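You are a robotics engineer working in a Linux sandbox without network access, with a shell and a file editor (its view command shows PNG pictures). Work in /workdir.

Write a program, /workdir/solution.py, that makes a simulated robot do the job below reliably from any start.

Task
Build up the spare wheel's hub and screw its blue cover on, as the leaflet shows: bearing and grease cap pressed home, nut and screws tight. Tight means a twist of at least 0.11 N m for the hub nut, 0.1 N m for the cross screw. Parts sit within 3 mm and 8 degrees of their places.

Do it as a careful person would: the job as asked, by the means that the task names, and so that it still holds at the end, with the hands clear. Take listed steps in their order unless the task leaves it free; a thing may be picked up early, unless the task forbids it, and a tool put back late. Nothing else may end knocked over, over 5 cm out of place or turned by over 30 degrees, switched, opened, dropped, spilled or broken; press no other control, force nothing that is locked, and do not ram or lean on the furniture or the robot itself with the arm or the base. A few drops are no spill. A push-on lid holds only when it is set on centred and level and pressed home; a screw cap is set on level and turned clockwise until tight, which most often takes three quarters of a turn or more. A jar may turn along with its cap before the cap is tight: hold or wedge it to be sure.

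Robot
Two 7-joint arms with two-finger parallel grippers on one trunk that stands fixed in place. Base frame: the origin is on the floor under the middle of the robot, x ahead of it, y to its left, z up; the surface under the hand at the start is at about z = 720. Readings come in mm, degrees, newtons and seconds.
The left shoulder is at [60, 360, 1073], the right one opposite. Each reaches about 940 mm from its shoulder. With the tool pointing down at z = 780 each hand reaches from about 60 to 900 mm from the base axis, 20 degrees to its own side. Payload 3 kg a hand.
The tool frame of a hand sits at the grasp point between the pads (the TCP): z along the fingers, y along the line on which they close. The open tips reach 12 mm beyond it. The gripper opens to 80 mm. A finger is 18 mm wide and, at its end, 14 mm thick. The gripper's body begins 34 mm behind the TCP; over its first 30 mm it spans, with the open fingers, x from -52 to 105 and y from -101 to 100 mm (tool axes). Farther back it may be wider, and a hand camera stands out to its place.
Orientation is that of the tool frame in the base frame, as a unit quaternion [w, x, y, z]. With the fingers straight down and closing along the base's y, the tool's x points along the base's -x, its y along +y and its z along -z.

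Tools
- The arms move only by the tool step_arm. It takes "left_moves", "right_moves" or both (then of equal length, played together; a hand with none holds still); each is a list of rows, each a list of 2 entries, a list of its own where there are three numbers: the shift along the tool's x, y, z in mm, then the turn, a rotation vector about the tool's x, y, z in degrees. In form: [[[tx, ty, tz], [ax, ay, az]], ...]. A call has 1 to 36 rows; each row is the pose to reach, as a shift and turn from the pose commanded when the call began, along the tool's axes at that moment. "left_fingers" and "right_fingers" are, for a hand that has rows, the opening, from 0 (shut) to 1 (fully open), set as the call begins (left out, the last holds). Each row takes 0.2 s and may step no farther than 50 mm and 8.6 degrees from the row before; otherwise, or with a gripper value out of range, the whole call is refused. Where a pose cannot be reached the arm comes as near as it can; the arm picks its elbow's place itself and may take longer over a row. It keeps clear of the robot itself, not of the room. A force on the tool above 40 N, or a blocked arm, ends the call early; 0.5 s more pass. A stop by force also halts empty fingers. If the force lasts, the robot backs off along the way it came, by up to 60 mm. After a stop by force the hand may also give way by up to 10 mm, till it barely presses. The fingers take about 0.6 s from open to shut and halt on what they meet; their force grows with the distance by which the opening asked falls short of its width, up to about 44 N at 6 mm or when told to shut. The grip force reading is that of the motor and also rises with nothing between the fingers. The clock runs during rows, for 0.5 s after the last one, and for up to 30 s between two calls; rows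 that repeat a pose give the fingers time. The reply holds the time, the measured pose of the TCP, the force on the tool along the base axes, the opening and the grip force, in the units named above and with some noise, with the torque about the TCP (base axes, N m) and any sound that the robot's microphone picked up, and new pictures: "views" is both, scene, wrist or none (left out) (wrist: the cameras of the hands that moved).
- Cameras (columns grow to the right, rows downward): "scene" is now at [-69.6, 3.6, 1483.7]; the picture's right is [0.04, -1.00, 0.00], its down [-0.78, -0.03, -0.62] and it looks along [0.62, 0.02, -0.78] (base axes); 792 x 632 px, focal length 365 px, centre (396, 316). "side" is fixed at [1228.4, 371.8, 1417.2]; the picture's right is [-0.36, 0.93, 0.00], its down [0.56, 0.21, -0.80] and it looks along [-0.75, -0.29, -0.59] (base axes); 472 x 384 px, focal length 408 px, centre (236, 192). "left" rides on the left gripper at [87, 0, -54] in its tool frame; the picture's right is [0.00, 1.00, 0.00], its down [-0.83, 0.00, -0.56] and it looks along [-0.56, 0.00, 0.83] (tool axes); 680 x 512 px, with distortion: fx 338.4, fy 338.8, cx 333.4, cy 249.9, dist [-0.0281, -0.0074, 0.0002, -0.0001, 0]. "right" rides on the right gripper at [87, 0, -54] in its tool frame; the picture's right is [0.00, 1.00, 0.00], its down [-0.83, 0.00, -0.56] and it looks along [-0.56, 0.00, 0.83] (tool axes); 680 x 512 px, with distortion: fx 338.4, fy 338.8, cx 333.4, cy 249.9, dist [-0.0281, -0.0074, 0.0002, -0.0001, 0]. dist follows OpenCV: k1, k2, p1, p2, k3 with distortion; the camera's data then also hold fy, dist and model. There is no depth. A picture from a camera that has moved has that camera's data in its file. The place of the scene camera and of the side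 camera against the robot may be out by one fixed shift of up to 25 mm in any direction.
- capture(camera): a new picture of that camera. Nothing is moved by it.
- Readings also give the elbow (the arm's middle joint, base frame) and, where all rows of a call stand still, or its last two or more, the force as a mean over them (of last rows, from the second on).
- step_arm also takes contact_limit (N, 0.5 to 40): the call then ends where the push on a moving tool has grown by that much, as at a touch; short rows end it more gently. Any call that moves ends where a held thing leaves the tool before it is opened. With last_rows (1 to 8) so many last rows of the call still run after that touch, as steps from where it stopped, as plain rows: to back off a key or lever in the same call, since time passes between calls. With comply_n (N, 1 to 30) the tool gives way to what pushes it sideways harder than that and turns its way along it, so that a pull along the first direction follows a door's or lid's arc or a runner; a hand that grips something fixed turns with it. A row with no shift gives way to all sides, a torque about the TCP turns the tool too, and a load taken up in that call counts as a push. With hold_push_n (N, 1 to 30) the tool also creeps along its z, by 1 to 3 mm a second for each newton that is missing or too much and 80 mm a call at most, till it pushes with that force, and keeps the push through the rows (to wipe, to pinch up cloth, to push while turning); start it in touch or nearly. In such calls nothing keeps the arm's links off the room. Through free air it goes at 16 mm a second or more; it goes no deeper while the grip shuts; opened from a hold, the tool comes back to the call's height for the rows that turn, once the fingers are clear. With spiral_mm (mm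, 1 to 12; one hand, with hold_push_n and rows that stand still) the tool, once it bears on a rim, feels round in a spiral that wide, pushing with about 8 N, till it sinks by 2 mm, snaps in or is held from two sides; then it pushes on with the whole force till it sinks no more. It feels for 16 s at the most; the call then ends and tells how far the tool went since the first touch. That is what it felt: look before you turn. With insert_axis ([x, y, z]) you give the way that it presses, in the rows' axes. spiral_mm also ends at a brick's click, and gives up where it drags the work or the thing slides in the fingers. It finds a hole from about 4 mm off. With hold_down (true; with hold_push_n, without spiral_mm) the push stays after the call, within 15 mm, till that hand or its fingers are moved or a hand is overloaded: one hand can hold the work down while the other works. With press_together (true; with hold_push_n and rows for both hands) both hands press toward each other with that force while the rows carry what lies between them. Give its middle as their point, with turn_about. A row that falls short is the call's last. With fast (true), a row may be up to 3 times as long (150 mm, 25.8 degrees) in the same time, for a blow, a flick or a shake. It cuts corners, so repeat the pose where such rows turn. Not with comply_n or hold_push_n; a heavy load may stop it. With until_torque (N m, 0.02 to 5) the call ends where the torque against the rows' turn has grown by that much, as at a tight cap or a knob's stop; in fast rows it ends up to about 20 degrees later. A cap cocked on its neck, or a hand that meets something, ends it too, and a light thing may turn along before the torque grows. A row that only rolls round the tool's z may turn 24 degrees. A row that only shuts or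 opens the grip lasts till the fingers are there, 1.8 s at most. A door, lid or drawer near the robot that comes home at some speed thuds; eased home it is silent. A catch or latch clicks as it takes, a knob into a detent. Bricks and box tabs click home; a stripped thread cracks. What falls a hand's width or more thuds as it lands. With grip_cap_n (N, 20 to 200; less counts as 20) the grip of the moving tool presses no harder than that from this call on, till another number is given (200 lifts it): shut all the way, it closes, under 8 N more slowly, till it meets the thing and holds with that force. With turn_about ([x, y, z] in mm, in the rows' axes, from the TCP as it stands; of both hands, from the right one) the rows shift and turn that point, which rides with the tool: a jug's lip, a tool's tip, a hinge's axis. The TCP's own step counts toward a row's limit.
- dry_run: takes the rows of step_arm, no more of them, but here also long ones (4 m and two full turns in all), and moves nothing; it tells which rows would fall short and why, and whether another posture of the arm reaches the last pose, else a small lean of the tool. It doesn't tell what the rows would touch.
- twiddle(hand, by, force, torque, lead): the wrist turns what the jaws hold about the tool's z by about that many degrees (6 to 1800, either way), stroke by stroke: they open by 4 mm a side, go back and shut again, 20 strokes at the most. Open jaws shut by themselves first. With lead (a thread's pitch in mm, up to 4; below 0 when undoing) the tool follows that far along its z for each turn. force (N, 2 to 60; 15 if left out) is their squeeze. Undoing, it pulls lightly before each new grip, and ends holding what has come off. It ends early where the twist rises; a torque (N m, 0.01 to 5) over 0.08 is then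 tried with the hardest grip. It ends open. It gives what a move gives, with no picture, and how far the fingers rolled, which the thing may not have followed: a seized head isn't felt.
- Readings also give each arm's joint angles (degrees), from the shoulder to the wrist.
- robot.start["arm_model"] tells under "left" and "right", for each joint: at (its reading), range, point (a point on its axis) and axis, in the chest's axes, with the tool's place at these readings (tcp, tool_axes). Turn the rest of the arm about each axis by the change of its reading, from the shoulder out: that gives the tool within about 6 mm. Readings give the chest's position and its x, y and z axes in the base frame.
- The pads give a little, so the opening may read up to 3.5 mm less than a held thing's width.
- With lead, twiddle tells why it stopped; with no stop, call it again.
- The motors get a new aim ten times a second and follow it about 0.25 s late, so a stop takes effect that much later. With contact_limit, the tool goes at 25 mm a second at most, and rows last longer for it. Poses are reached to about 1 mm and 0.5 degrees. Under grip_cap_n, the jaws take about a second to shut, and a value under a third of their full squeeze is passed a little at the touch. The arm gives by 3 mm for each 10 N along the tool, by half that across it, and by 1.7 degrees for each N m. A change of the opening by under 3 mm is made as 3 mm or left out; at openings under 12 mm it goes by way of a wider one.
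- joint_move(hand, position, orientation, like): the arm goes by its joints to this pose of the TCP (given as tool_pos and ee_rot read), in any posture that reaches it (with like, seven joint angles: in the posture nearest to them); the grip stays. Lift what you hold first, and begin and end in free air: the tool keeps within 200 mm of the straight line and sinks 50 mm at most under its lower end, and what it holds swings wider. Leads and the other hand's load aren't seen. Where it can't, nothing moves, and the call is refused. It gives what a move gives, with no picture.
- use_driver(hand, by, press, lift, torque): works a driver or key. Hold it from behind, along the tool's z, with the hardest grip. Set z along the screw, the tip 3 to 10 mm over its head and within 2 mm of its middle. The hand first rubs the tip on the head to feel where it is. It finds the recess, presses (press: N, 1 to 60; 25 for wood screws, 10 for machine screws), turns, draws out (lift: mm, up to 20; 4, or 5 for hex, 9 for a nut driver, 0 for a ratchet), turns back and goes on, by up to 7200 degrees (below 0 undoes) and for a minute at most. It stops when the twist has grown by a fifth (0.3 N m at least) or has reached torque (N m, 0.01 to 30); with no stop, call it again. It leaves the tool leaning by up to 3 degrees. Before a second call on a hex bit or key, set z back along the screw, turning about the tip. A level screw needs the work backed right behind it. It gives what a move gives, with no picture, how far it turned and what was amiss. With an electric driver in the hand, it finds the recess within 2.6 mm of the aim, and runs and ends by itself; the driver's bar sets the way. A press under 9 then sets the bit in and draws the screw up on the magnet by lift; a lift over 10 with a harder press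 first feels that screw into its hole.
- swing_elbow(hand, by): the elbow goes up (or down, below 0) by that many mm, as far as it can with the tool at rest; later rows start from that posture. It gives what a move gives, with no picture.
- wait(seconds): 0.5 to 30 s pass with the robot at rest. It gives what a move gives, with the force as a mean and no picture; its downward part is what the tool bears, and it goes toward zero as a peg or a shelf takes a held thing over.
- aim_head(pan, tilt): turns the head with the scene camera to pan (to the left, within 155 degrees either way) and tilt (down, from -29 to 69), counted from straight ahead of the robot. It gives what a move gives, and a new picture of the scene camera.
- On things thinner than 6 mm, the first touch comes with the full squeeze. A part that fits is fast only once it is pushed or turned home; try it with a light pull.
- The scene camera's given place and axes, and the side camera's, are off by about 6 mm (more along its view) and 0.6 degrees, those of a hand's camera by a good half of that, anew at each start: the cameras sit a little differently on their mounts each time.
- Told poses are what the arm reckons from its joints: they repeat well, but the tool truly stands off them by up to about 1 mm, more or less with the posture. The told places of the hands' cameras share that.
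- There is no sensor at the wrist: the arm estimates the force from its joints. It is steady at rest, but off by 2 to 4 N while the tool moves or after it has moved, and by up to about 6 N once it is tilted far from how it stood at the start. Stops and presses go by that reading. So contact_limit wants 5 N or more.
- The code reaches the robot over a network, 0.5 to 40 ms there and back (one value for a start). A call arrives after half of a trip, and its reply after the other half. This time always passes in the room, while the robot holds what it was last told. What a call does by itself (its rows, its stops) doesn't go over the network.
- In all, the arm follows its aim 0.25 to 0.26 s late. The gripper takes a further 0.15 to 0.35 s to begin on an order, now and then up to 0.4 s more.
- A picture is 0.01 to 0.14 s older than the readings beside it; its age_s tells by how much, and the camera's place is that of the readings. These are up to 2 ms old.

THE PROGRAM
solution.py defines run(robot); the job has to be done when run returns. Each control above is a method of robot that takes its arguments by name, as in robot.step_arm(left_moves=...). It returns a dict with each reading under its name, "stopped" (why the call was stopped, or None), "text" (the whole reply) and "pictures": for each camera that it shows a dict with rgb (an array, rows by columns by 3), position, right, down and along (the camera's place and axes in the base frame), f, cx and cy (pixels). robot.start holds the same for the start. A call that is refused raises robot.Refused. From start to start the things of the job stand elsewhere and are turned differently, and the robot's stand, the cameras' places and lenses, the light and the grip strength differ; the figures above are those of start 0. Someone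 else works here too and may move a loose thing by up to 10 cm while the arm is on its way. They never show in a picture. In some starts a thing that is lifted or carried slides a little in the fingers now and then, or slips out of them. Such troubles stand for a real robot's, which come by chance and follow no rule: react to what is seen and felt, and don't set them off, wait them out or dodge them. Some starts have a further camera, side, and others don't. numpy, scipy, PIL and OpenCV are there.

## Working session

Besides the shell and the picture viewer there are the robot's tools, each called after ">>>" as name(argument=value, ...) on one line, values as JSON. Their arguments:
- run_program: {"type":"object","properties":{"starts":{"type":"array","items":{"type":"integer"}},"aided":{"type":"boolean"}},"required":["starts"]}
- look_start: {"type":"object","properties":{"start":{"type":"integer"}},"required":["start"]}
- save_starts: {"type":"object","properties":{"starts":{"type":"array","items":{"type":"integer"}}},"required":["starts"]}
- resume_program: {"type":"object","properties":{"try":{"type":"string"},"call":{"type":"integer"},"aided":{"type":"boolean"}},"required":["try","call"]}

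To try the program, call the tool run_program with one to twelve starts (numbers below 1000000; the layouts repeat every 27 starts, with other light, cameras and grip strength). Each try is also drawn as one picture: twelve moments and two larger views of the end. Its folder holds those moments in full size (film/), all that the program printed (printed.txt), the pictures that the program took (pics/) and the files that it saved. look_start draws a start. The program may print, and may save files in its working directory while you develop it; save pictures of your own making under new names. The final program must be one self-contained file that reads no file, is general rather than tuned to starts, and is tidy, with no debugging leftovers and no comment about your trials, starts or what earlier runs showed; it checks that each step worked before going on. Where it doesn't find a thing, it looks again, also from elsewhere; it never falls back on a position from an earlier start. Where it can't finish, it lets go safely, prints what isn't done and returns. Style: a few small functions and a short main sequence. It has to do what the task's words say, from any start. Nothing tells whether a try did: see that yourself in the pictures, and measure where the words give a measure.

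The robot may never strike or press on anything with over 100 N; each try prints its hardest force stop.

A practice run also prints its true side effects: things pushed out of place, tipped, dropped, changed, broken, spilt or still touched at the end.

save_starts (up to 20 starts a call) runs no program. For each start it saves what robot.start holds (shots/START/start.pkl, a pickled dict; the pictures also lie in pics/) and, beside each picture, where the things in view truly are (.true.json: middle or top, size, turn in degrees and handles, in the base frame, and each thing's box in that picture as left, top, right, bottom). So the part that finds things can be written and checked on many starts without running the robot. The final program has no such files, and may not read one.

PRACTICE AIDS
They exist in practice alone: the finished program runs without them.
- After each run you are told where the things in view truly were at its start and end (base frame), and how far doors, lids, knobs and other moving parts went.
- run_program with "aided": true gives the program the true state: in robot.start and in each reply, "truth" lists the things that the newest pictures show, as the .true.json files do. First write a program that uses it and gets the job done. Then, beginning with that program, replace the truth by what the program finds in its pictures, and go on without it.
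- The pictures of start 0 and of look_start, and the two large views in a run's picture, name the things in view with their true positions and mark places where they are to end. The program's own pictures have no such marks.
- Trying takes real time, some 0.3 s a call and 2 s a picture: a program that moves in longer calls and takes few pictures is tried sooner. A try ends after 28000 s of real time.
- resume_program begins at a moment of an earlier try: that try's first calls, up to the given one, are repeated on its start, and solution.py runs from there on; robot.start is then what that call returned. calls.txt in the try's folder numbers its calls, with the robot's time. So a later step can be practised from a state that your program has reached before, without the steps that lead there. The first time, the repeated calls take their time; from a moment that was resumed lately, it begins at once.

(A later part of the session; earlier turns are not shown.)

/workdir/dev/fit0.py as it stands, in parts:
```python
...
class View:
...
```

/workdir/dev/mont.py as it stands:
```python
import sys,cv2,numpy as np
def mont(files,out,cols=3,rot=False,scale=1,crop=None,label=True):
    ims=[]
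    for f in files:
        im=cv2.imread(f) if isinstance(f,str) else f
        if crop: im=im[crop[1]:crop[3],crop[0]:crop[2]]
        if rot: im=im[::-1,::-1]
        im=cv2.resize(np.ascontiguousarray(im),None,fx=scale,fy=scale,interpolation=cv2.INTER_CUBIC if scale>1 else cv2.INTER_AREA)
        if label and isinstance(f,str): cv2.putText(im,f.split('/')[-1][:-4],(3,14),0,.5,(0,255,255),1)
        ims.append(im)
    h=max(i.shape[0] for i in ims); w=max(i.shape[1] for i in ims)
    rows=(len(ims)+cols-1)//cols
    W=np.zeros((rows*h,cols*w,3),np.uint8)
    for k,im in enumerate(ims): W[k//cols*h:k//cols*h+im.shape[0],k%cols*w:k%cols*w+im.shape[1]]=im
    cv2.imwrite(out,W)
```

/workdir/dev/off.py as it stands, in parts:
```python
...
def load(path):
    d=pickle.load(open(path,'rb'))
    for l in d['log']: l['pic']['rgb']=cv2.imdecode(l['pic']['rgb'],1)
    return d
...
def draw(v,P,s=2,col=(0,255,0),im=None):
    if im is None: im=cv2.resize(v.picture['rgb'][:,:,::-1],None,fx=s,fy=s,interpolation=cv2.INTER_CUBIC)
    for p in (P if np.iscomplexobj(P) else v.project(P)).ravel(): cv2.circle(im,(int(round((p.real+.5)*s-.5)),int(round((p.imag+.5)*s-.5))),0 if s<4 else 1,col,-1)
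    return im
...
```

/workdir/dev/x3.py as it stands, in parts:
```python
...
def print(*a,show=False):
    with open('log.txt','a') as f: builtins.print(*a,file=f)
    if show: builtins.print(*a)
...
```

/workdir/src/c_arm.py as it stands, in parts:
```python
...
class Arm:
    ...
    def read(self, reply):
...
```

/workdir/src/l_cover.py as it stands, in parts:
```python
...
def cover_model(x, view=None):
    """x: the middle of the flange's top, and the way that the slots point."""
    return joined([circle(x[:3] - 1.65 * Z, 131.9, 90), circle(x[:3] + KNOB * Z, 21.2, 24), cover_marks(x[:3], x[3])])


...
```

```bash
cd /workdir; for k in 7 11 26 15; do echo "=== $k"; grep -v CHECKPOINT runs/039_start$k/log.txt | cut -c1-190 | sed 's/the force on the tool changed.*/touch/'; done
```

```text
=== 7
DONE measure the wheel t 23.4 
  survey 8 t 57.3 screw(-4,274|0|1.02) screw(-4,320|0|1.00) washer(124,280|0|1.82) screwdriver(-99,311|86|1.58) cap(152,439|0|0.87) bearing(228,256|0|1.49) seal(214,344|0|1.47) nut(125,339|0
  again bearing t 76.5 1.49->1.49 tilt 0->0 err [0.19 0.12 0.  ] [-0.33  0.33  0.  ] 0
touch t 108.1 [437.4 215.  806.5] F [-1.2  1.5  3.2] M [-0.24  0.13  0.07] op 16.2 | stopped in row 10 (left hand): touch
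press 20 t 111.0 [437.9 214.7 805.3] F [-3.2  4.4 21. ] M [-0.19  0.22 -0.06] op 16.2 | heard: snap
DONE press the bearing in t 112.2 [([-0.6, 0.4, 787.8], 0, 94.0)]
  again spacer t 117.8 1.71->1.71 tilt 0->0 err [ 0.21 -0.13  0.  ] [-0.18  0.17  0.  ] 0
DONE put the spacer on t 149.0 [([-0.6, -0.6, 797.8], 0, -175.0)]
  again dust seal t 155.3 1.47->1.47 tilt 0->0 err [-0.04 -0.33  0.5 ] [0.15 0.3  0.5 ] 0
DONE put the dust seal on t 180.7 [([0.4, -0.6, 796.8], 0, -32.0)]
  again washer t 186.2 1.82->1.82 tilt 0->0 err [0.38 0.01 0.15] [0.65 0.24 0.15] 0
DONE put the washer on t 205.4 [([-0.6, -0.6, 804.8], 0, -95.0)]
  again hub nut t 212.6 1.38->1.38 tilt 0->0 err [ 0.85 -0.38  0.  ] [0.49 0.08 0.  ] 0
nut touch t 234.0 [437.1 214.7 829.2] F [-1.2  0.2  1.5] M [-0.05 -0.03  0.07] op 18.2 | stopped in row 6 (left hand): touch
stroke 460 op 18.6 q7 -165 t 247.9 [437.6 214.6 827.4] F [ 3.5  0.7 -0.1] M [-0.04  0.07  0.11] op 18.6 | 
stroke 691 op 18.6 q7 -166 t 258.4 [436.9 214.6 826.3] F [-4.2 -0.8  0.7] M [-0.18 -0.07  0.1 ] op 18.6 | 
stroke 919 op 18.6 q7 -163 t 268.7 [437.8 214.4 825.1] F [2.2 1.8 0. ] M [-0.08 -0.05  0.14] op 18.6 | 
stroke 1149 op 18.6 q7 -164 t 279.5 [437.2 214.7 824.5] F [ 1.4 -0.1 -1.5] M [-0.04  0.03  0.05] op 18.6 | 
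stroke 1376 op 18.6 q7 -162 t 290.3 [438.1 214.2 823.5] F [2.2 2.4 0.9] M [-0.33  0.   -0.03] op 18.6 | 
stroke 1604 op 18.6 q7 -162 t 300.6 [437.5 214.5 822.4] F [3.2 2.1 0.9] M [-0.37  0.09 -0.02] op 18.6 | 
stroke 1830 op 18.6 q7 -160 t 311.2 [437.3 214.5 821.3] F [ 0.   0.4 -0.7] M [-0.23 -0.03  0.05] op 18.6 | 
stroke 2056 op 18.6 q7 -161 t 322.8 [437.  214.6 821.4] F [ 0.2  0.1 -1.6] M [-0.21 -0.03  0.08] op 18.6 | 
stroke 2136 op 18.5 q7 -16 t 332.6 [437.4 214.6 822.1] F [0.5 1.6 0.9] M [-0.32 -0.19 -0.08] op 20.9 | 
DONE tighten the hub nut t 335.1 [([-0.6, 0.4, 810.8], 0, 14.0)]
  again grease cap t 341.2 0.87->0.87 tilt 0->0 err [1.1  0.41 0.5 ] [0.9  0.12 0.5 ] 0
  again grease cap t 381.2 1.24->1.24 tilt 0->0 err [-0.66  0.03  0.5 ] [-1.15  0.55  0.5 ] 0
touch t 408.1 [437.8 214.7 836. ] F [ 0.1 -1.1  2.4] M [0.04 0.18 0.02] op 20.4 | stopped in row 8 (left hand): touch
press 20 t 411.0 [437.6 214.4 834.4] F [-5.1 -0.7 20.7] M [-0.04  0.25  0.05] op 20.4 | heard: snap
DONE press the grease cap on t 412.1 [([-0.6, 0.4, 802.8], 0, -113.0)]
  again rubber bush t 417.5 1.44->1.44 tilt 0->0 err [1.02 0.09 0.  ] [ 0.91 -0.49  0.  ] 0
bush t 439.0 [512.5 139.9 827. ] F [-1.4 -0.1  0.4] M [-0.04  0.01  0.  ] op 10.7 | stopped in row 10 (left hand): touch
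DONE seat bush 1 t 441.6 [([73.3, -72.7, 815.8], 0, -177.0)]
  again rubber bush t 448.9 1.36->1.36 tilt 0->0 err [ 0.72 -0.22  0.  ] [0.31 0.08 0.  ] 0
bush t 463.6 [511.5 288.3 825.9] F [-1.5  1.6  0.4] M [-0.14 -0.06 -0.07] op 10.7 | stopped in row 9 (left hand): touch
DONE seat bush 2 t 466.3 [([73.3, -72.7, 815.8], 0, -177.0), ([73.4, 74.3, 816.8], 5, -4.0)]
  again rubber bush t 472.8 1.61->1.61 tilt 0->0 err [0.36 0.11 0.  ] [0.4  0.43 0.  ] 0
bush t 491.4 [364.3 141.3 826. ] F [-2.   1.7  2.1] M [-0.24 -0.18 -0.16] op 10.5 | stopped in row 11 (left hand): touch
DONE seat bush 3 t 493.8 [([73.3, -72.7, 815.8], 0, -177.0), ([73.4, 74.3, 816.8], 5, -4.0), ([-73.7, -73.6, 815.8], 0, -91.0)]
  again rubber bush t 500.4 1.32->1.32 tilt 0->0 err [ 0.4  -0.56  0.  ] [ 0.11 -0.74  0.  ] 0
bush t 520.5 [364.  288.8 826.3] F [-0.5  0.7  0.3] M [-0.03  0.19 -0.01] op 10.7 | stopped in row 10 (left hand): touch
DONE seat bush 4 t 523.0 [([73.3, -72.7, 815.8], 0, -177.0), ([-73.6, 73.4, 815.8], 0, 111.0), ([73.4, 74.3, 816.8], 5, -4.0), ([-73.7, -73.6, 815.8], 0, -91.0)]
  cover [ 451.98 -150.06  757.      0.  ] 0.6972462175401707
cover down t 554.7 [437.3 215.  854.2] F [ 0.4  1.4 -1.5] M [-0.03 -0.01  0.14] op 45.1 | stopped in row 7 (right hand): touch
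REFUSED it found no way there; nothing moved [438. 219. 937.] [ 57.  43.   1.  72.  -4.  80. -11.]
REFUSED it found no way there; nothing moved [438. 219. 937.] [ 66.  44. -12.  72.   5.  80. -16.]
REFUSED it found no way there; nothing moved [438. 219. 937.] [ 42.  45.  23.  71. -19.  82.  -4.]
REFUSED it found no way there; nothing moved [438. 219. 937.] [ 80.  48. -34.  71.  20.  82. -23.]
REFUSED it found no way there; nothing moved [437. 219. 937.] [ 58.  41.   1.  76. -10.  75. -32.]
REFUSED it found no way there; nothing moved [437. 219. 937.] [ 68.  41. -12.  77.  -1.  75. -36.]
REFUSED it found no way there; nothing moved [437. 219. 937.] [ 76.  43. -24.  76.   7.  75. -41.]
REFUSED it found no way there; nothing moved [437. 219. 937.] [ 36.  46.  33.  75. -31.  80. -22.]
REFUSED it found no way there; nothing moved [440. 218. 937.] [56. 43. -0. 72.  3. 80. 10.]
REFUSED it found no way there; nothing moved [440. 218. 937.] [47. 44. 13. 72. -6. 80. 14.]
REFUSED it found no way there; nothing moved [440. 218. 937.] [ 71.  45. -23.  71.  18.  81.   2.]
REFUSED it found no way there; nothing moved [440. 218. 937.] [ 33.  48.  35.  71. -21.  82.  22.]
REFUSED it found no way there; nothing moved [441. 211. 937.] [ 59.  33.  -1.  92. -11.  58. -76.]
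REFUSED it found no way there; nothing moved [441. 211. 937.] [ 49.  33.  11.  91. -19.  59. -71.]
REFUSED it found no way there; nothing moved [441. 211. 937.] [ 42.  35.  20.  91. -24.  60. -68.]
REFUSED it found no way there; nothing moved [441. 211. 937.] [ 84.  37. -31.  92.  10.  57. -88.]
REFUSED it found no way there; nothing moved [443. 214. 937.] [  59.   31.   -1.   95.  -12.   51. -100.]
REFUSED it found no way there; nothing moved [443. 214. 937.] [  68.   32.  -12.   96.   -4.   50. -104.]
REFUSED it found no way there; nothing moved [443. 214. 937.] [ 42.  33.  20.  95. -25.  54. -92.]
REFUSED it found no way there; nothing moved [443. 214. 937.] [  83.   35.  -29.   96.    8.   51. -112.]
REFUSED it found no way there; nothing moved [439. 210. 937.] [ 60.  35.  -3.  88.  -8.  63. -53.]
REFUSED it found no way there; nothing moved [439. 210. 937.] [ 50.  35.  10.  87. -16.  64. -48.]
REFUSED it found no way there; nothing moved [439. 210. 937.] [ 76.  37. -23.  88.   5.  63. -60.]
REFUSED it found no way there; nothing moved [439. 210. 937.] [ 34.  39.  32.  86. -30.  68. -41.]
  cover [435.82 212.94 826.35   0.77] 0.42901716641982207
REFUSED it found no way there; nothing moved [436. 209. 968.] [ 59.  38.  -0.  77.  -8.  78. -29.]
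REFUSED it found no way there; nothing moved [436. 209. 968.] [ 69.  38. -14.  77.   1.  78. -34.]
REFUSED it found no way there; nothing moved [436. 209. 968.] [ 42.  40.  23.  76. -22.  81. -22.]
REFUSED it found no way there; nothing moved [436. 209. 968.] [ 84.  43. -36.  77.  15.  79. -41.]
REFUSED it found no way there; nothing moved [438. 210. 968.] [ 59.  35.   1.  83. -14.  72. -50.]
REFUSED it found no way there; nothing moved [438. 210. 968.] [ 69.  35. -13.  83.  -5.  71. -54.]
REFUSED it found no way there; nothing moved [438. 210. 968.] [ 79.  37. -26.  83.   3.  71. -59.]
REFUSED it found no way there; nothing moved [438. 210. 968.] [ 34.  40.  35.  81. -34.  78. -40.]
REFUSED it found no way there; nothing moved [434. 210. 968.] [56. 39.  2. 74. -3. 82. -6.]
REFUSED it found no way there; nothing moved [434. 210. 968.] [ 66.  40. -12.  74.   5.  82. -11.]
REFUSED it found no way there; nothing moved [434. 210. 968.] [ 40.  42.  25.  73. -18.  84.   1.]
REFUSED it found no way there; nothing moved [434. 210. 968.] [ 34.  44.  34.  73. -24.  85.   4.]
REFUSED it found no way there; nothing moved [453. 209. 967.] [ 59.  30.  -1.  93. -11.  56. -96.]
REFUSED it found no way there; nothing moved [453. 209. 967.] [ 47.  30.  12.  93. -19.  57. -92.]
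REFUSED it found no way there; nothing moved [453. 209. 967.] [ 40.  31.  21.  92. -24.  58. -89.]
REFUSED it found no way there; nothing moved [453. 209. 967.] [  84.   34.  -33.   93.    9.   55. -108.]
REFUSED it found no way there; nothing moved [454. 217. 967.] [  58.   29.   -1.   95.  -10.   50. -122.]
REFUSED it found no way there; nothing moved [454. 217. 967.] [  47.   29.   12.   95.  -17.   51. -118.]
REFUSED it found no way there; nothing moved [454. 217. 967.] [  40.   30.   20.   95.  -23.   52. -114.]
REFUSED it found no way there; nothing moved [454. 217. 967.] [  83.   33.  -31.   95.   11.   50. -134.]
REFUSED it found no way there; nothing moved [449. 202. 967.] [ 59.  31.  -2.  91. -10.  62. -72.]
REFUSED it found no way there; nothing moved [449. 202. 967.] [ 48.  31.  12.  90. -18.  63. -68.]
REFUSED it found no way there; nothing moved [449. 202. 967.] [ 77.  33. -23.  91.   3.  61. -80.]
REFUSED it found no way there; nothing moved [449. 202. 967.] [ 85.  35. -35.  90.  11.  62. -84.]
  cover [435.68 213.39 825.58   0.57] 0.4774331434327759
REFUSED it found no way there; nothing moved [440. 198. 998.] [ 59.  32.   0.  82. -12.  75. -47.]
REFUSED it found no way there; nothing moved [440. 198. 998.] [ 70.  33. -15.  83.  -4.  75. -52.]
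REFUSED it found no way there; nothing moved [440. 198. 998.] [ 39.  35.  26.  82. -26.  79. -40.]
REFUSED it found no way there; nothing moved [440. 198. 998.] [ 32.  37.  36.  81. -32.  81. -36.]
REFUSED it found no way there; nothing moved [446. 202. 998.] [ 60.  29.  -1.  88. -15.  67. -70.]
REFUSED it found no way there; nothing moved [446. 202. 998.] [ 72.  30. -16.  88.  -7.  66. -74.]
REFUSED it found no way there; nothing moved [446. 202. 998.] [ 39.  32.  25.  87. -29.  71. -62.]
REFUSED it found no way there; nothing moved [446. 202. 998.] [ 88.  35. -37.  88.   6.  66. -82.]
REFUSED it found no way there; nothing moved [433. 197. 998.] [ 57.  34.   2.  78.  -8.  81. -24.]
REFUSED it found no way there; nothing moved [433. 197. 998.] [ 68.  35. -13.  78.   0.  81. -29.]
REFUSED it found no way there; nothing moved [433. 197. 998.] [ 78.  37. -27.  78.   8.  81. -34.]
REFUSED it found no way there; nothing moved [433. 197. 998.] [ 32.  40.  37.  77. -27.  85. -14.]
REFUSED it found no way there; nothing moved [465. 213. 996.] [  55.   28.    2.   92.  -11.   55. -118.]
REFUSED it found no way there; nothing moved [465. 213. 996.] [  47.   28.   11.   92.  -16.   56. -114.]
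REFUSED it found no way there; nothing moved [465. 213. 996.] [  77.   30.  -24.   92.    4.   54. -126.]
REFUSED it found no way there; nothing moved [465. 213. 996.] [  29.   32.   34.   91.  -30.   59. -107.]
REFUSED it found no way there; nothing moved [462. 226. 996.] [  56.   28.    0.   93.   -7.   51. -144.]
REFUSED it found no way there; nothing moved [462. 226. 996.] [  67.   28.  -12.   93.    1.   51. -149.]
REFUSED it found no way there; nothing moved [462. 226. 996.] [  38.   30.   22.   92.  -20.   53. -137.]
REFUSED it found no way there; nothing moved [462. 226. 996.] [  83.   32.  -31.   93.   14.   52. -156.]
REFUSED it found no way there; nothing moved [462. 200. 996.] [ 58.  28.  -2.  91. -10.  60. -94.]
REFUSED it found no way there; nothing moved [462. 200. 996.] [ 46.  28.  12.  91. -18.  61. -89.]
REFUSED it found no way there; nothing moved [462. 200. 996.] [  77.   30.  -25.   91.    3.   59. -101.]
REFUSED it found no way there; nothing moved [462. 200. 996.] [  86.   33.  -36.   91.   10.   60. -106.]
  cover [436.77 215.05 826.49   0.27] 0.45933191756310965
GIVEUP fit the cover the cover was not found
=== 11
DONE measure the wheel t 22.7 
  survey 8 t 54.2 screw(-4,274|0|1.02) screw(-5,320|0|1.06) screw(-5,368|0|0.94) washer(124,280|0|1.91) screwdriver(-99,311|86|1.54) cap(-6,455|0|1.00) bearing(184,280|0|1.64) seal(200,441|0
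  again bearing t 75.5 1.64->1.64 tilt 0->0 err [-0.3   0.09  0.  ] [-0.59 -0.39  0.  ] 0
touch t 106.3 [487.1 114.5 806.9] F [-0.3  0.2  2.9] M [-0.08  0.06 -0.01] op 16.5 | stopped in row 10 (left hand): touch
press 20 t 109.2 [487.3 114.5 806.6] F [-5.4  3.7 19.7] M [-0.03  0.22  0.  ] op 16.5 | 
press 30 t 112.1 [487.3 114.4 805.5] F [-9.4  5.9 32.1] M [0.21 0.21 0.05] op 16.8 | heard: snap
DONE press the bearing in t 113.2 [([0.2, 0.2, 787.9], 0, -91.0)]
  again spacer t 118.9 1.46->1.13 tilt 0->0 err [-21.17  40.09   0.  ] [-6.06 10.14  0.  ] 0
the spacer lies elsewhere: trying again
  again spacer t 128.4 1.13->0.84 tilt 0->0 err [-31.06  58.14   0.  ] [-0.88  1.92  0.  ] 0
the spacer lies elsewhere: trying again
GIVEUP put the spacer on the spacer is out of reach
=== 26
DONE measure the wheel t 22.3 
  survey 8 t 55.0 screw(-5,320|0|1.08) washer(124,280|0|1.83) screwdriver(-100,310|86|1.56) cap(115,410|0|0.86) bearing(282,308|0|1.43) seal(184,446|0|1.64) nut(224,309|0|1.43) bush(139,312|
  again bearing t 76.9 1.43->1.43 tilt 0->0 err [-0.3   1.27  0.  ] [-0.38  0.69  0.  ] 0
touch t 108.3 [437.6 116.3 806.6] F [-0.4 -0.7  1.5] M [-0.07 -0.25  0.  ] op 15.9 | stopped in row 11 (left hand): touch
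press 20 t 111.2 [437.8 116.3 806.3] F [-5.6  3.2 20. ] M [-0.05 -0.14 -0.03] op 15.9 | 
press 30 t 114.2 [438.  116.2 805.6] F [-7.8  4.7 27.9] M [ 0.08 -0.03  0.  ] op 15.9 | heard: snap
DONE press the bearing in t 115.3 [([-0.5, -1.1, 787.9], 0, 106.0)]
the left arm found no way: trying again
  again spacer t 129.7 1.19->1.19 tilt 0->0 err [0.52 0.7  0.  ] [0.7  0.97 0.  ] 0
a finger met something beside the spacer: trying again
  survey 8 t 171.6 screw(-6,320|0|0.88) washer(124,279|0|1.89) screwdriver(-99,312|87|1.28) cap(116,410|0|1.04) seal(184,446|0|1.61) nut(241,305|90|1.43) bush(139,312|0|1.47) bush(-36,422|0|
  again spacer t 189.7 1.33->1.33 tilt 0->0 err [0.37 0.29 0.  ] [0.52 0.74 0.  ] 0
the left arm found no way: trying again
  again spacer t 230.9 1.71->1.71 tilt 0->0 err [-0.05  0.75  0.  ] [0.33 0.82 0.  ] 0
DONE put the spacer on t 261.0 [([-0.5, -1.1, 797.9], 0, -12.0)]
  again dust seal t 268.4 1.61->1.61 tilt 0->0 err [0.09 0.27 0.5 ] [-0.14 -0.13  0.5 ] 0
  again dust seal t 310.9 1.68->1.68 tilt 0->0 err [-0.94  1.08  0.5 ] [-0.46  1.21  0.5 ] 0
DONE put the dust seal on t 345.6 [([-0.5, -0.1, 796.9], 0, 134.0)]
  again washer t 350.4 1.89->1.89 tilt 0->0 err [0.23 0.96 0.11] [0.27 0.97 0.11] 0
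DONE put the washer on t 371.6 [([-0.5, -1.1, 804.9], 0, -92.0)]
  again hub nut t 382.4 1.43->1.43 tilt 90->90 err [0.75 0.52 0.3 ] [0.88 0.61 0.3 ] 90
  again hub nut t 419.4 1.57->1.57 tilt 0->0 err [-0.47  0.53  0.  ] [-0.11  0.55  0.  ] 180
nut touch t 438.3 [437.8 115.9 832.9] F [0.7 0.1 1. ] M [-0.15 -0.01 -0.08] op 18.1 | stopped in row 3 (left hand): touch
stroke 441 op 0.0 q7 -181 t 451.9 [437.  116.  832.1] F [-0.5  0.5 -2. ] M [-0.21 -0.21 -0.1 ] op 0.0 | 
stroke 522 op 0.4 q7 -42 t 461.3 [437.8 115.6 831.6] F [-0.1 -0.9  1.6] M [-0.04  0.02 -0.26] op 0.0 | stopped in row 6 (left hand): the force on the tool passed its limit at 40 N (the readi
stroke 743 op 11.5 q7 -152 t 471.6 [438.1 115.2 831.4] F [-1.2 -1.   1.3] M [-0.09 -0.35 -0.04] op 0.0 | stopped in row 12 (left hand): the held thing left the tool; the commanded pose is no
stroke 964 op 11.5 q7 -151 t 482.2 [437.  115.7 830.2] F [-3.4 -2.9 -0.6] M [ 0.06 -0.24 -0.04] op 11.5 | 
stroke 1183 op 11.5 q7 -152 t 492.7 [437.6 115.2 829.4] F [ 1.4 -3.4 -0.9] M [-0.06 -0.23  0.  ] op 11.5 | 
stroke 1403 op 11.5 q7 -151 t 503.2 [437.3 115.4 828.4] F [-0.1 -0.6  0.3] M [-0.25 -0.05 -0.15] op 11.5 | 
stroke 1623 op 11.5 q7 -151 t 514.0 [436.5 116.1 827.3] F [-4.6 -0.9  2.2] M [-0.04 -0.23  0.02] op 11.5 | 
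stroke 1842 op 11.5 q7 -150 t 525.1 [438.  115.1 826.7] F [-1.9 -4.   1.7] M [-0.12 -0.08 -0.03] op 11.5 | 
stroke 2061 op 11.5 q7 -150 t 536.3 [438.3 115.2 825.9] F [-1.6 -3.5  0.3] M [-0.15  0.24 -0.03] op 11.5 | 
stroke 2140 op 11.5 q7 -10 t 545.6 [437.2 115.6 825.3] F [-2.2 -2.7 -0.3] M [-0.16  0.04  0.02] op 11.5 | 
stroke 2218 op 11.5 q7 -33 t 553.5 [437.2 114.8 825.3] F [-2.2 -3.5 -1.3] M [-0.15 -0.01  0.15] op 11.1 | 
stroke 2297 op 11.1 q7 -2 t 562.1 [436.7 115.8 825.7] F [-4.3  0.2  2.3] M [-0.34 -0.19  0.03] op 11.1 | 
stroke 2376 op 11.1 q7 -24 t 570.0 [437.  115.2 825.3] F [-2.4 -4.  -2.1] M [-0.21  0.04 -0.26] op 11.5 | 
stroke 2455 op 11.5 q7 7 t 578.5 [437.6 115.4 825. ] F [ 0.1  0.2 -1.1] M [-0.26 -0.07 -0.01] op 11.5 | 
stroke 2534 op 11.5 q7 -16 t 586.0 [437.6 115.1 824.9] F [-3.2 -3.7 -0.4] M [ 0.03 -0.18  0.07] op 11.5 | 
stroke 2613 op 11.5 q7 16 t 594.6 [438.3 115.2 824.7] F [-0.1 -4.4 -0.5] M [-0.01 -0.01 -0.03] op 11.5 | 
stroke 2692 op 11.5 q7 -6 t 602.3 [437.1 115.4 825.6] F [-0.5 -3.3 -0.6] M [-0.16 -0.15 -0.01] op 11.1 | 
stroke 2771 op 11.1 q7 -29 t 610.5 [437.4 114.9 825.5] F [-2.2 -2.3 -1.9] M [-0.25  0.01 -0.08] op 11.1 | 
stroke 2851 op 11.5 q7 2 t 618.8 [437.8 115.1 824.8] F [-0.4 -3.1 -1.4] M [-0.15  0.16 -0.03] op 11.5 | 
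stroke 2929 op 11.5 q7 -20 t 627.0 [437.5 114.9 825.1] F [-1.6 -1.6 -0.1] M [-0.06  0.15 -0.14] op 11.5 | 
stroke 3008 op 11.5 q7 11 t 635.1 [437.1 115.7 825.5] F [-1.5 -1.7 -0.1] M [ 0.13 -0.05 -0.18] op 11.5 | 
stroke 3087 op 11.5 q7 -11 t 642.8 [437.7 114.8 825.2] F [-1.  -3.2 -0.6] M [-0.13 -0.03  0.1 ] op 11.5 | 
stroke 3165 op 11.5 q7 -34 t 650.3 [437.2 115.1 825. ] F [-4.5 -2.8 -0.5] M [-0.17 -0.01 -0.1 ] op 11.1 | 
stroke 3245 op 11.1 q7 -2 t 659.3 [437.8 115.1 824.7] F [ 1.1 -5.   0.6] M [-0.03  0.12 -0.15] op 11.1 | 
stroke 3324 op 11.1 q7 -25 t 666.8 [437.5 114.9 825.6] F [-1.2 -4.2  0.9] M [ 0.12  0.2  -0.03] op 11.5 | 
GIVEUP tighten the hub nut the hub nut does not get tight
=== 15
DONE measure the wheel t 22.3 
  survey 8 t 55.0 screw(-4,273|0|1.02) washer(125,280|0|1.86) screwdriver(-99,311|86|1.55) cap(131,444|0|1.11) bearing(213,261|0|1.49) seal(210,390|0|1.65) nut(160,338|0|1.53) bush(193,307|0
  again bearing t 76.6 1.49->1.49 tilt 0->0 err [0.61 0.69 0.  ] [0.32 0.04 0.  ] 0
touch t 124.3 [437.5 114.8 806.7] F [-1.4 -1.2  0.7] M [ 0.08 -0.23  0.32] op 16.3 | stopped in row 10 (left hand): touch
press 20 t 127.2 [437.9 114.5 805.7] F [-6.3  0.2 20.4] M [0.18 0.03 0.32] op 16.3 | heard: snap
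DONE press the bearing in t 128.4 [([-0.2, -0.2, 788.0], 0, -138.0)]
  again spacer t 134.0 1.36->1.36 tilt 0->0 err [0.22 0.51 0.  ] [-0.33  0.53  0.  ] 0
DONE put the spacer on t 156.2 [([-0.2, -0.2, 798.0], 0, -112.0)]
  again dust seal t 162.6 1.65->1.65 tilt 0->0 err [-0.03  0.32  0.5 ] [ 0.05 -0.11  0.5 ] 0
DONE put the dust seal on t 188.8 [([0.8, -0.2, 797.0], 0, -41.0)]
  again washer t 197.6 1.86->1.86 tilt 0->0 err [0.03 0.35 0.03] [0.2  0.46 0.03] 0
DONE put the washer on t 218.8 [([-0.2, -0.2, 805.0], 0, -91.0)]
  again hub nut t 226.1 1.53->1.53 tilt 0->0 err [-0.05  0.12  0.  ] [ 0.14 -0.27  0.  ] 0
nut touch t 244.7 [437.2 115.  831.9] F [ 0.3  0.9 -1.7] M [-0.19  0.    0.1 ] op 18.2 | stopped in row 4 (left hand): touch
stroke 437 op 18.5 q7 -180 t 259.6 [436.8 115.4 829.9] F [ 0.6 -0.6 -2.2] M [-0.15 -0.14  0.07] op 18.5 | 
stroke 656 op 18.5 q7 -179 t 270.9 [436.4 115.8 829.1] F [-1.3  4.  -0.2] M [-0.33 -0.03  0.16] op 18.5 | 
stroke 875 op 18.5 q7 -179 t 282.1 [437.  114.8 828. ] F [ 2.1  0.3 -0.7] M [-0.2  -0.09  0.15] op 18.5 | 
stroke 1093 op 18.5 q7 -178 t 293.9 [436.7 115.1 827.7] F [-2.1  4.1 -0.7] M [-0.13 -0.27  0.16] op 18.5 | 
stroke 1312 op 18.5 q7 -179 t 305.1 [436.8 115.  826.8] F [-4.   2.2  0.5] M [-0.25 -0.21  0.1 ] op 18.5 | 
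stroke 1529 op 18.5 q7 -177 t 316.6 [436.5 115.4 826.3] F [-1.7  0.6 -0.3] M [-0.1  -0.38  0.17] op 18.5 | 
stroke 1747 op 18.5 q7 -178 t 329.3 [436.9 115.2 824.8] F [-0.6 -1.5 -1.6] M [ 0.25 -0.18  0.18] op 18.5 | 
stroke 1964 op 18.5 q7 -177 t 340.7 [436.4 116.  823.3] F [-4.   3.   0.4] M [-0.2  -0.31  0.23] op 18.5 | 
stroke 2042 op 18.5 q7 -38 t 350.3 [437.1 114.5 824.1] F [-0.2  0.7 -0.3] M [-0.1  -0.05 -0.18] op 19.0 | 
stroke 2120 op 19.0 q7 -6 t 358.6 [437.  115.  824.1] F [-0.4 -1.9 -0.5] M [ 0.02 -0.13  0.27] op 20.4 | 
DONE tighten the hub nut t 361.1 [([-0.2, -0.2, 811.0], 0, 62.0)]
  again grease cap t 366.4 1.11->0.63 tilt 0->0 err [ 0.21 -0.16  0.5 ] [0.15 0.58 0.5 ] 0
  again grease cap t 405.0 1.23->1.23 tilt 0->0 err [-0.26  0.58  0.5 ] [0.45 1.13 0.5 ] 0
touch t 432.3 [437.2 115.3 835.9] F [1.2 0.1 1. ] M [-0.03 -0.1   0.37] op 20.6 | stopped in row 7 (left hand): touch
press 20 t 435.2 [437.4 115.3 834.5] F [-4.6  3.5 18.2] M [ 0.12 -0.07  0.31] op 20.6 | heard: snap
DONE press the grease cap on t 436.4 [([-0.2, -0.2, 803.0], 0, 76.0)]
  again rubber bush t 446.1 1.40->1.40 tilt 0->0 err [-0.11  0.28  0.  ] [0.21 0.44 0.  ] 0
bush t 471.6 [511.2  41.6 826. ] F [-0.4  1.1 -0.1] M [-0.21 -0.02  0.31] op 10.8 | stopped in row 11 (left hand): touch
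DONE seat bush 1 t 474.1 [([73.8, -73.3, 816.0], 0, -78.0)]
  again rubber bush t 486.2 1.38->1.38 tilt 0->0 err [-0.15  0.24  0.  ] [0.15 0.42 0.  ] 0
bush t 510.4 [510.7 188.4 825.9] F [-0.4  0.2  1.3] M [-0.06 -0.16  0.3 ] op 10.3 | stopped in row 9 (left hand): touch
DONE seat bush 2 t 513.1 [([72.9, 72.7, 816.0], 0, -142.0), ([73.8, -73.3, 816.0], 0, -78.0)]
  again rubber bush t 521.5 0.93->0.93 tilt 0->0 err [-0.16 -0.22  0.  ] [-0.06 -0.76  0.  ] 0
REFUSED it found no way there; nothing moved [457. 338. 922.] [  0. -10.   3. 156.   1.  34.   2.]
REFUSED it found no way there; nothing moved [457. 338. 922.] [  0. -10.   3. 156.   1.  34.   2.]
REFUSED it found no way there; nothing moved [457. 338. 922.] [  0. -10.   3. 156.   1.  34.   2.]
REFUSED it found no way there; nothing moved [457. 338. 922.] [  0. -10.   3. 156.   1.  34.   2.]
the left arm found no way: trying again
REFUSED it found no way there; nothing moved [414. 409. 962.] [-35. -28.  40. 162. -19.  43. 106.]
REFUSED it found no way there; nothing moved [414. 409. 962.] [-35. -28.  40. 162. -19.  43. 106.]
REFUSED it found no way there; nothing moved [414. 409. 962.] [-35. -28.  40. 162. -19.  43. 106.]
REFUSED it found no way there; nothing moved [414. 409. 962.] [-35. -28.  40. 162. -19.  43. 106.]
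the left arm found no way: trying again
the left arm found no way: trying again
the left arm found no way: trying again
the left arm found no way: trying again
the left arm found no way: trying again
the left arm found no way: trying again
the left arm found no way: trying again
GIVEUP seat bush 3 it went wrong too often
```

```bash
cd /workdir; head -50 runs/039_start11/calls.txt | tr '\n' ';' | sed 's/ s / /g'; echo; cat runs/039_start11/printed.txt | cut -c1-200 | head; python - <<'E'
exec(open('/workdir/dev/off.py').read())
d=load('/workdir/runs/039_start11/data.pkl')
for l in d['log']: print(l['tag'],l['side'],l['p'],l['q'])
print([t for l in d['log'] for t in l['truth'] if 'leaf' in t['name']][:1])
E
```

```text
1 2.2 joint_move;2 2.2 capture;3 4.1 joint_move;4 4.1 capture;5 6.9 joint_move;6 6.9 capture;7 9.5 joint_move;8 9.5 capture;9 12.8 joint_move;10 15.6 joint_move;11 15.6 capture;12 17.4 joint_move;13 17.4 capture;14 20.0 joint_move;15 20.0 capture;16 22.7 joint_move;17 22.7 capture;18 23.9 step_arm;19 25.0 step_arm;20 28.3 joint_move;21 29.6 joint_move;22 29.7 capture;23 31.0 joint_move;24 32.8 joint_move;25 32.8 capture;26 34.5 joint_move;27 35.4 joint_move;28 35.4 capture;29 39.9 joint_move;30 41.4 joint_move;31 41.4 capture;32 44.3 joint_move;33 44.3 capture;34 45.7 joint_move;35 45.7 capture;36 47.2 joint_move;37 47.2 capture;38 49.5 joint_move;39 51.8 joint_move;40 54.2 joint_move;41 54.2 capture;42 73.2 joint_move;43 75.5 joint_move;44 75.5 capture;45 76.8 step_arm;46 77.5 step_arm;47 78.3 step_arm;48 79.1 step_arm;49 79.8 step_arm;50 81.1 step_arm;
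GIVEUP put the spacer on the spacer is out of reach
wheel right [501.7 111.4 970.7] [41.1 34.3  1.2 82.6 15.9 82.6 37.2]
wheel right [482.7 113.8 904.1] [ 44.6  27.4   1.8 105.7  11.6  49.7  68.5]
wheel right [489.6 114.9 904.6] [ 48.9  34.4   0.5  92.   -6.   67.6 -18.1]
wheel right [507.4  94.3 901.6] [ 43.4  27.    2.2 107.3  -1.1  45.7 -94.1]
wheel left [501.  110.4 970.5] [ 26.8  12.6  -1.2 115.3  11.1  75.   20.5]
wheel left [480.4 110.1 904.5] [ 30.6   7.6  -1.9 135.4  13.1  42.7  48.8]
wheel left [486.5 108.8 904. ] [ 28.3  11.5   4.7 128.8 -12.4  52.7 -28.4]
wheel left [504.4 129.4 901.5] [  25.3    7.7    2.1  137.2   -0.6   35.1 -112.3]
parts left [469.8 424.9 817.5] [ -5.6  19.5  -2.2 132.9  -3.3  55.6  -5.2]
parts left [589.9 424.8 817.3] [ -7.1  34.3   1.1 106.7  -3.7  66.9  -3.7]
parts left [673.2 376.8 817.7] [  5.2  40.   -1.2  97.9 -25.4  61.2 -39.6]
parts left [729.7 396.6 817.3] [  -2.6   37.8   -1.5  117.2   -6.8   -3.1 -171.7]
parts left [746.  499.8 817.7] [ -7.3  42.4  -1.9  98.3 -44.7  33.6 -81.9]
parts left [646.2 507.4 817.4] [ -9.1  32.2  -0.9 114.6 -46.9  38.3 -61. ]
parts left [536.6 507.3 817.6] [-12.9  20.   -1.  135.4 -59.7  31.2 -50. ]
parts left [437.9 509.6 817.4] [-36.5  12.6  19.9 147.6 -59.2  38.4 -33.8]
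again left [672.1 394.6 795.7] [ -2.   35.3  -1.2 112.4   1.1  32.3  56. ]
placed left [486.1 115.5 836.4] [ 29.4  15.6   0.4 139.2   0.5  25.   89.4]
again left [749.6 367.2 783.7] [ -0.6  47.3   0.   91.8   0.   41.1 -30.6]
again left [764.2 343.1 784.2] [ -2.6  49.    3.   89.   11.5  40.8 -89.3]
[{'name': 'leaflet', 'centre': [844.0, 7.0, 853.0], 'size': [420.0, 193.0, 265.0], 'yaw': -86.0, 'tilt': 0, 'foot_top_z': [720.0, 985.0]}]
```

View /workdir/runs/039_start11/film.png

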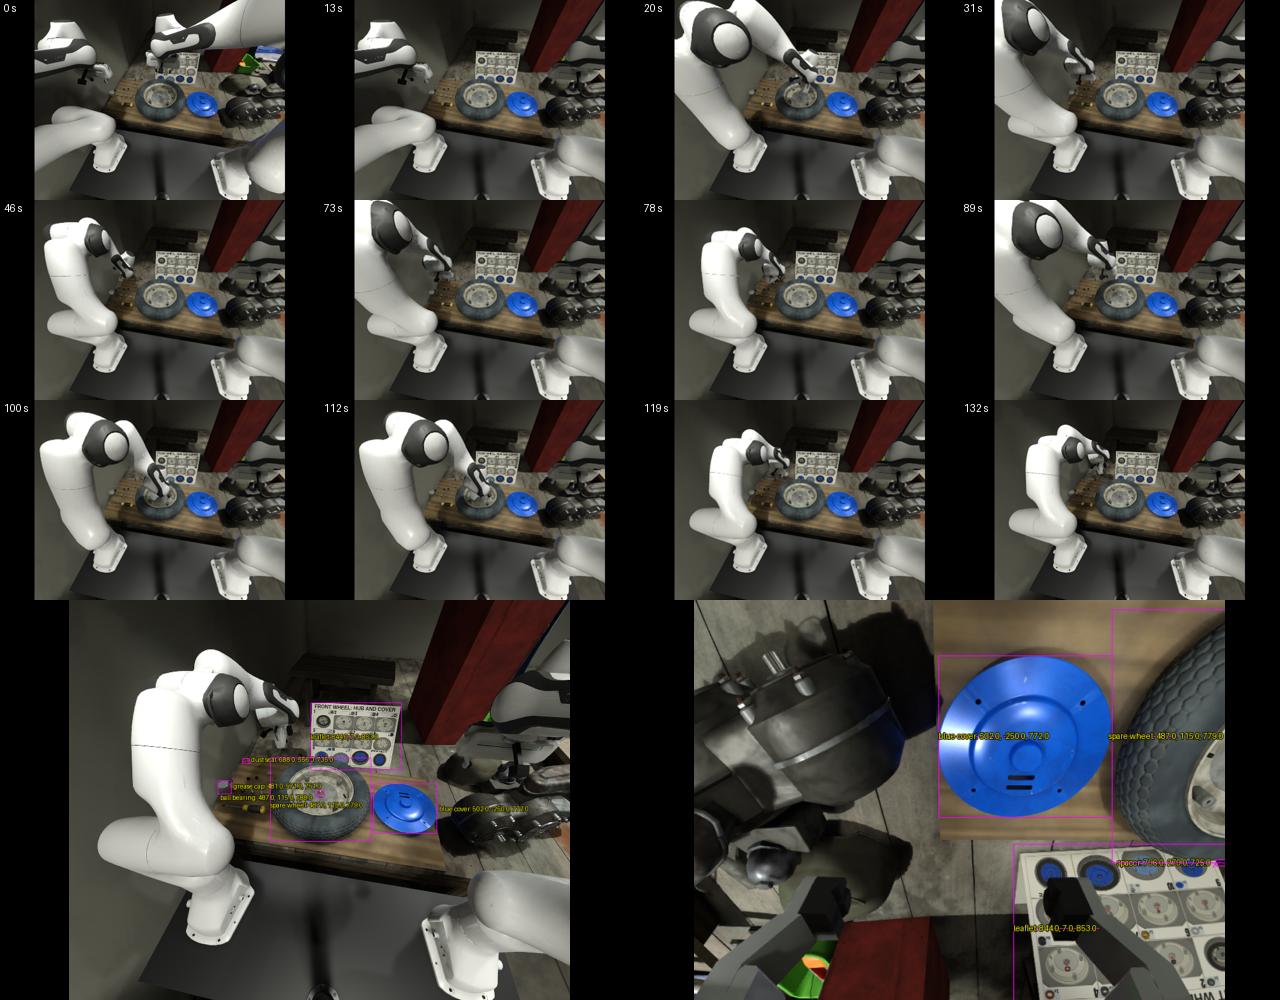

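```bash
cd /workdir; python - <<'E'
exec(open('/workdir/dev/off.py').read())
import json
seen=set()
for k in range(27):
    T=[t for f in glob.glob(f'shots/{k}/pics/*.true.json') for t in (lambda j: j if isinstance(j,list) else j['things'])(json.load(open(f)))]
    w=[t for t in T if t['name']=='spare wheel']
    if not w: continue
    w=np.array(w[0]['centre'])*[1,1,0]
    for n in ('leaflet','old engine'):
        for t in [t for t in T if t['name']==n][:1]: seen.add((n,tuple((t['centre']-w).tolist()),tuple(t['size']),t['yaw']))
for s in sorted(seen): print(s)
print({t['name'] for t in T})
d=load('/workdir/runs/039_start15/data.pkl')
for l in d['log'][-4:]: print(l['tag'],l['side'],l['p'],l['q'],l['R'][:,2],l['R'][:,0])
d=load('/workdir/runs/039_start26/data.pkl')
for l in d['log'][16:21]: print(l['tag'],l['side'],l['p'],l['q'],l['R'][:,2],l['R'][:,0])
ims=[]
d=load('/workdir/runs/039_start25/data.pkl')
for l in [l for l in d['log'] if l['side']=='right'][7:10]:
    v=View(l['pic'],l['mount'],l['opening']); print(l['p']); ims.append(draw(v,cover_model(np.array([487.4,64.6,824,0]))[0],s=1))
cv2.imwrite('/workdir/v/a.png',np.hstack(ims))
E
grep -h "  cover" runs/039_start{10,25}/log.txt
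```

```text
{'ball bearing', 'axle washer', 'spacer', 'dust seal', 'hub nut', 'cross screw', 'blue cover', 'grease cap', 'rubber bush', 'spare wheel'}
placed left [510.5  42.1 865.7] [  25.9   19.3    9.2  126.9   -6.    34.5 -185.7] [-0.  0. -1.] [ 0.7 -0.7 -0. ]
again left [597.8 410.  795.3] [  -8.2   27.1    2.6  128.3   -2.7   24.8 -163.6] [-0. -0. -1.] [ 0.9  0.3 -0. ]
placed left [510.9 188.5 866.1] [  17.8   10.1    2.9  141.1   -1.    28.7 -113.8] [ 0. -0. -1.] [ 0.7  0.7 -0. ]
again left [414.  557.5 796.8] [ 12.6  33.5 -16.1 135.9 116.4 -23.9 -29.6] [ 0.   0.5 -0.9] [-0.  -0.9 -0.5]
again left [719.4 424.4 783.2] [-5.7 43.3  0.1 99.6 -0.2 37.2 74.6] [ 0.  0. -1.] [-0.2 -1.  -0. ]
placed left [437.4 115.7 837.3] [ 35.   10.6  -1.9 147.1   0.5  22.4  92.9] [-0.  0. -1.] [-0.5 -0.9 -0. ]
again left [665.7 371.  795.5] [  -1.9   34.5    0.9  113.9   -1.2   31.8 -130.1] [-0.  0. -1.] [ 0.6  0.8 -0. ]
parts left [438.9 398.  818.2] [  4.   11.4  -2.8 147.7 -36.2  42.2 -27.3] [-0.2  0.4 -0.9] [-0.4  0.8  0.5]
parts left [568.8 407.6 817.4] [  2.   29.2  -2.7 116.6 -17.1  58.9 -23.4] [-0.4  0.3 -0.9] [-0.7  0.5  0.5]
[ 514.3   63.9 1022.2]
[487.8  68.5 937.3]
[491.6  60.5 937.3]
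  cover [ 451.43 -199.56  757.73    0.04] 0.6051188299817185
  cover [434.36 164.86 824.95  -0.27] 0.5002927743295468
  cover [434.63 163.89 824.86  -0.75] 0.5
  cover [435.85 163.2  825.21  -0.73] 0.48625420934533187
  cover [ 501.28 -300.85  757.63    0.01] 0.7105900918672152
  cover [484.78  63.4  825.55  -0.04] 0.4714838234391307
  cover [485.38  62.47 826.    -0.94] 0.5104166666666666
  cover [486.05  62.15 826.94  -0.82] 0.4686971235194585
```

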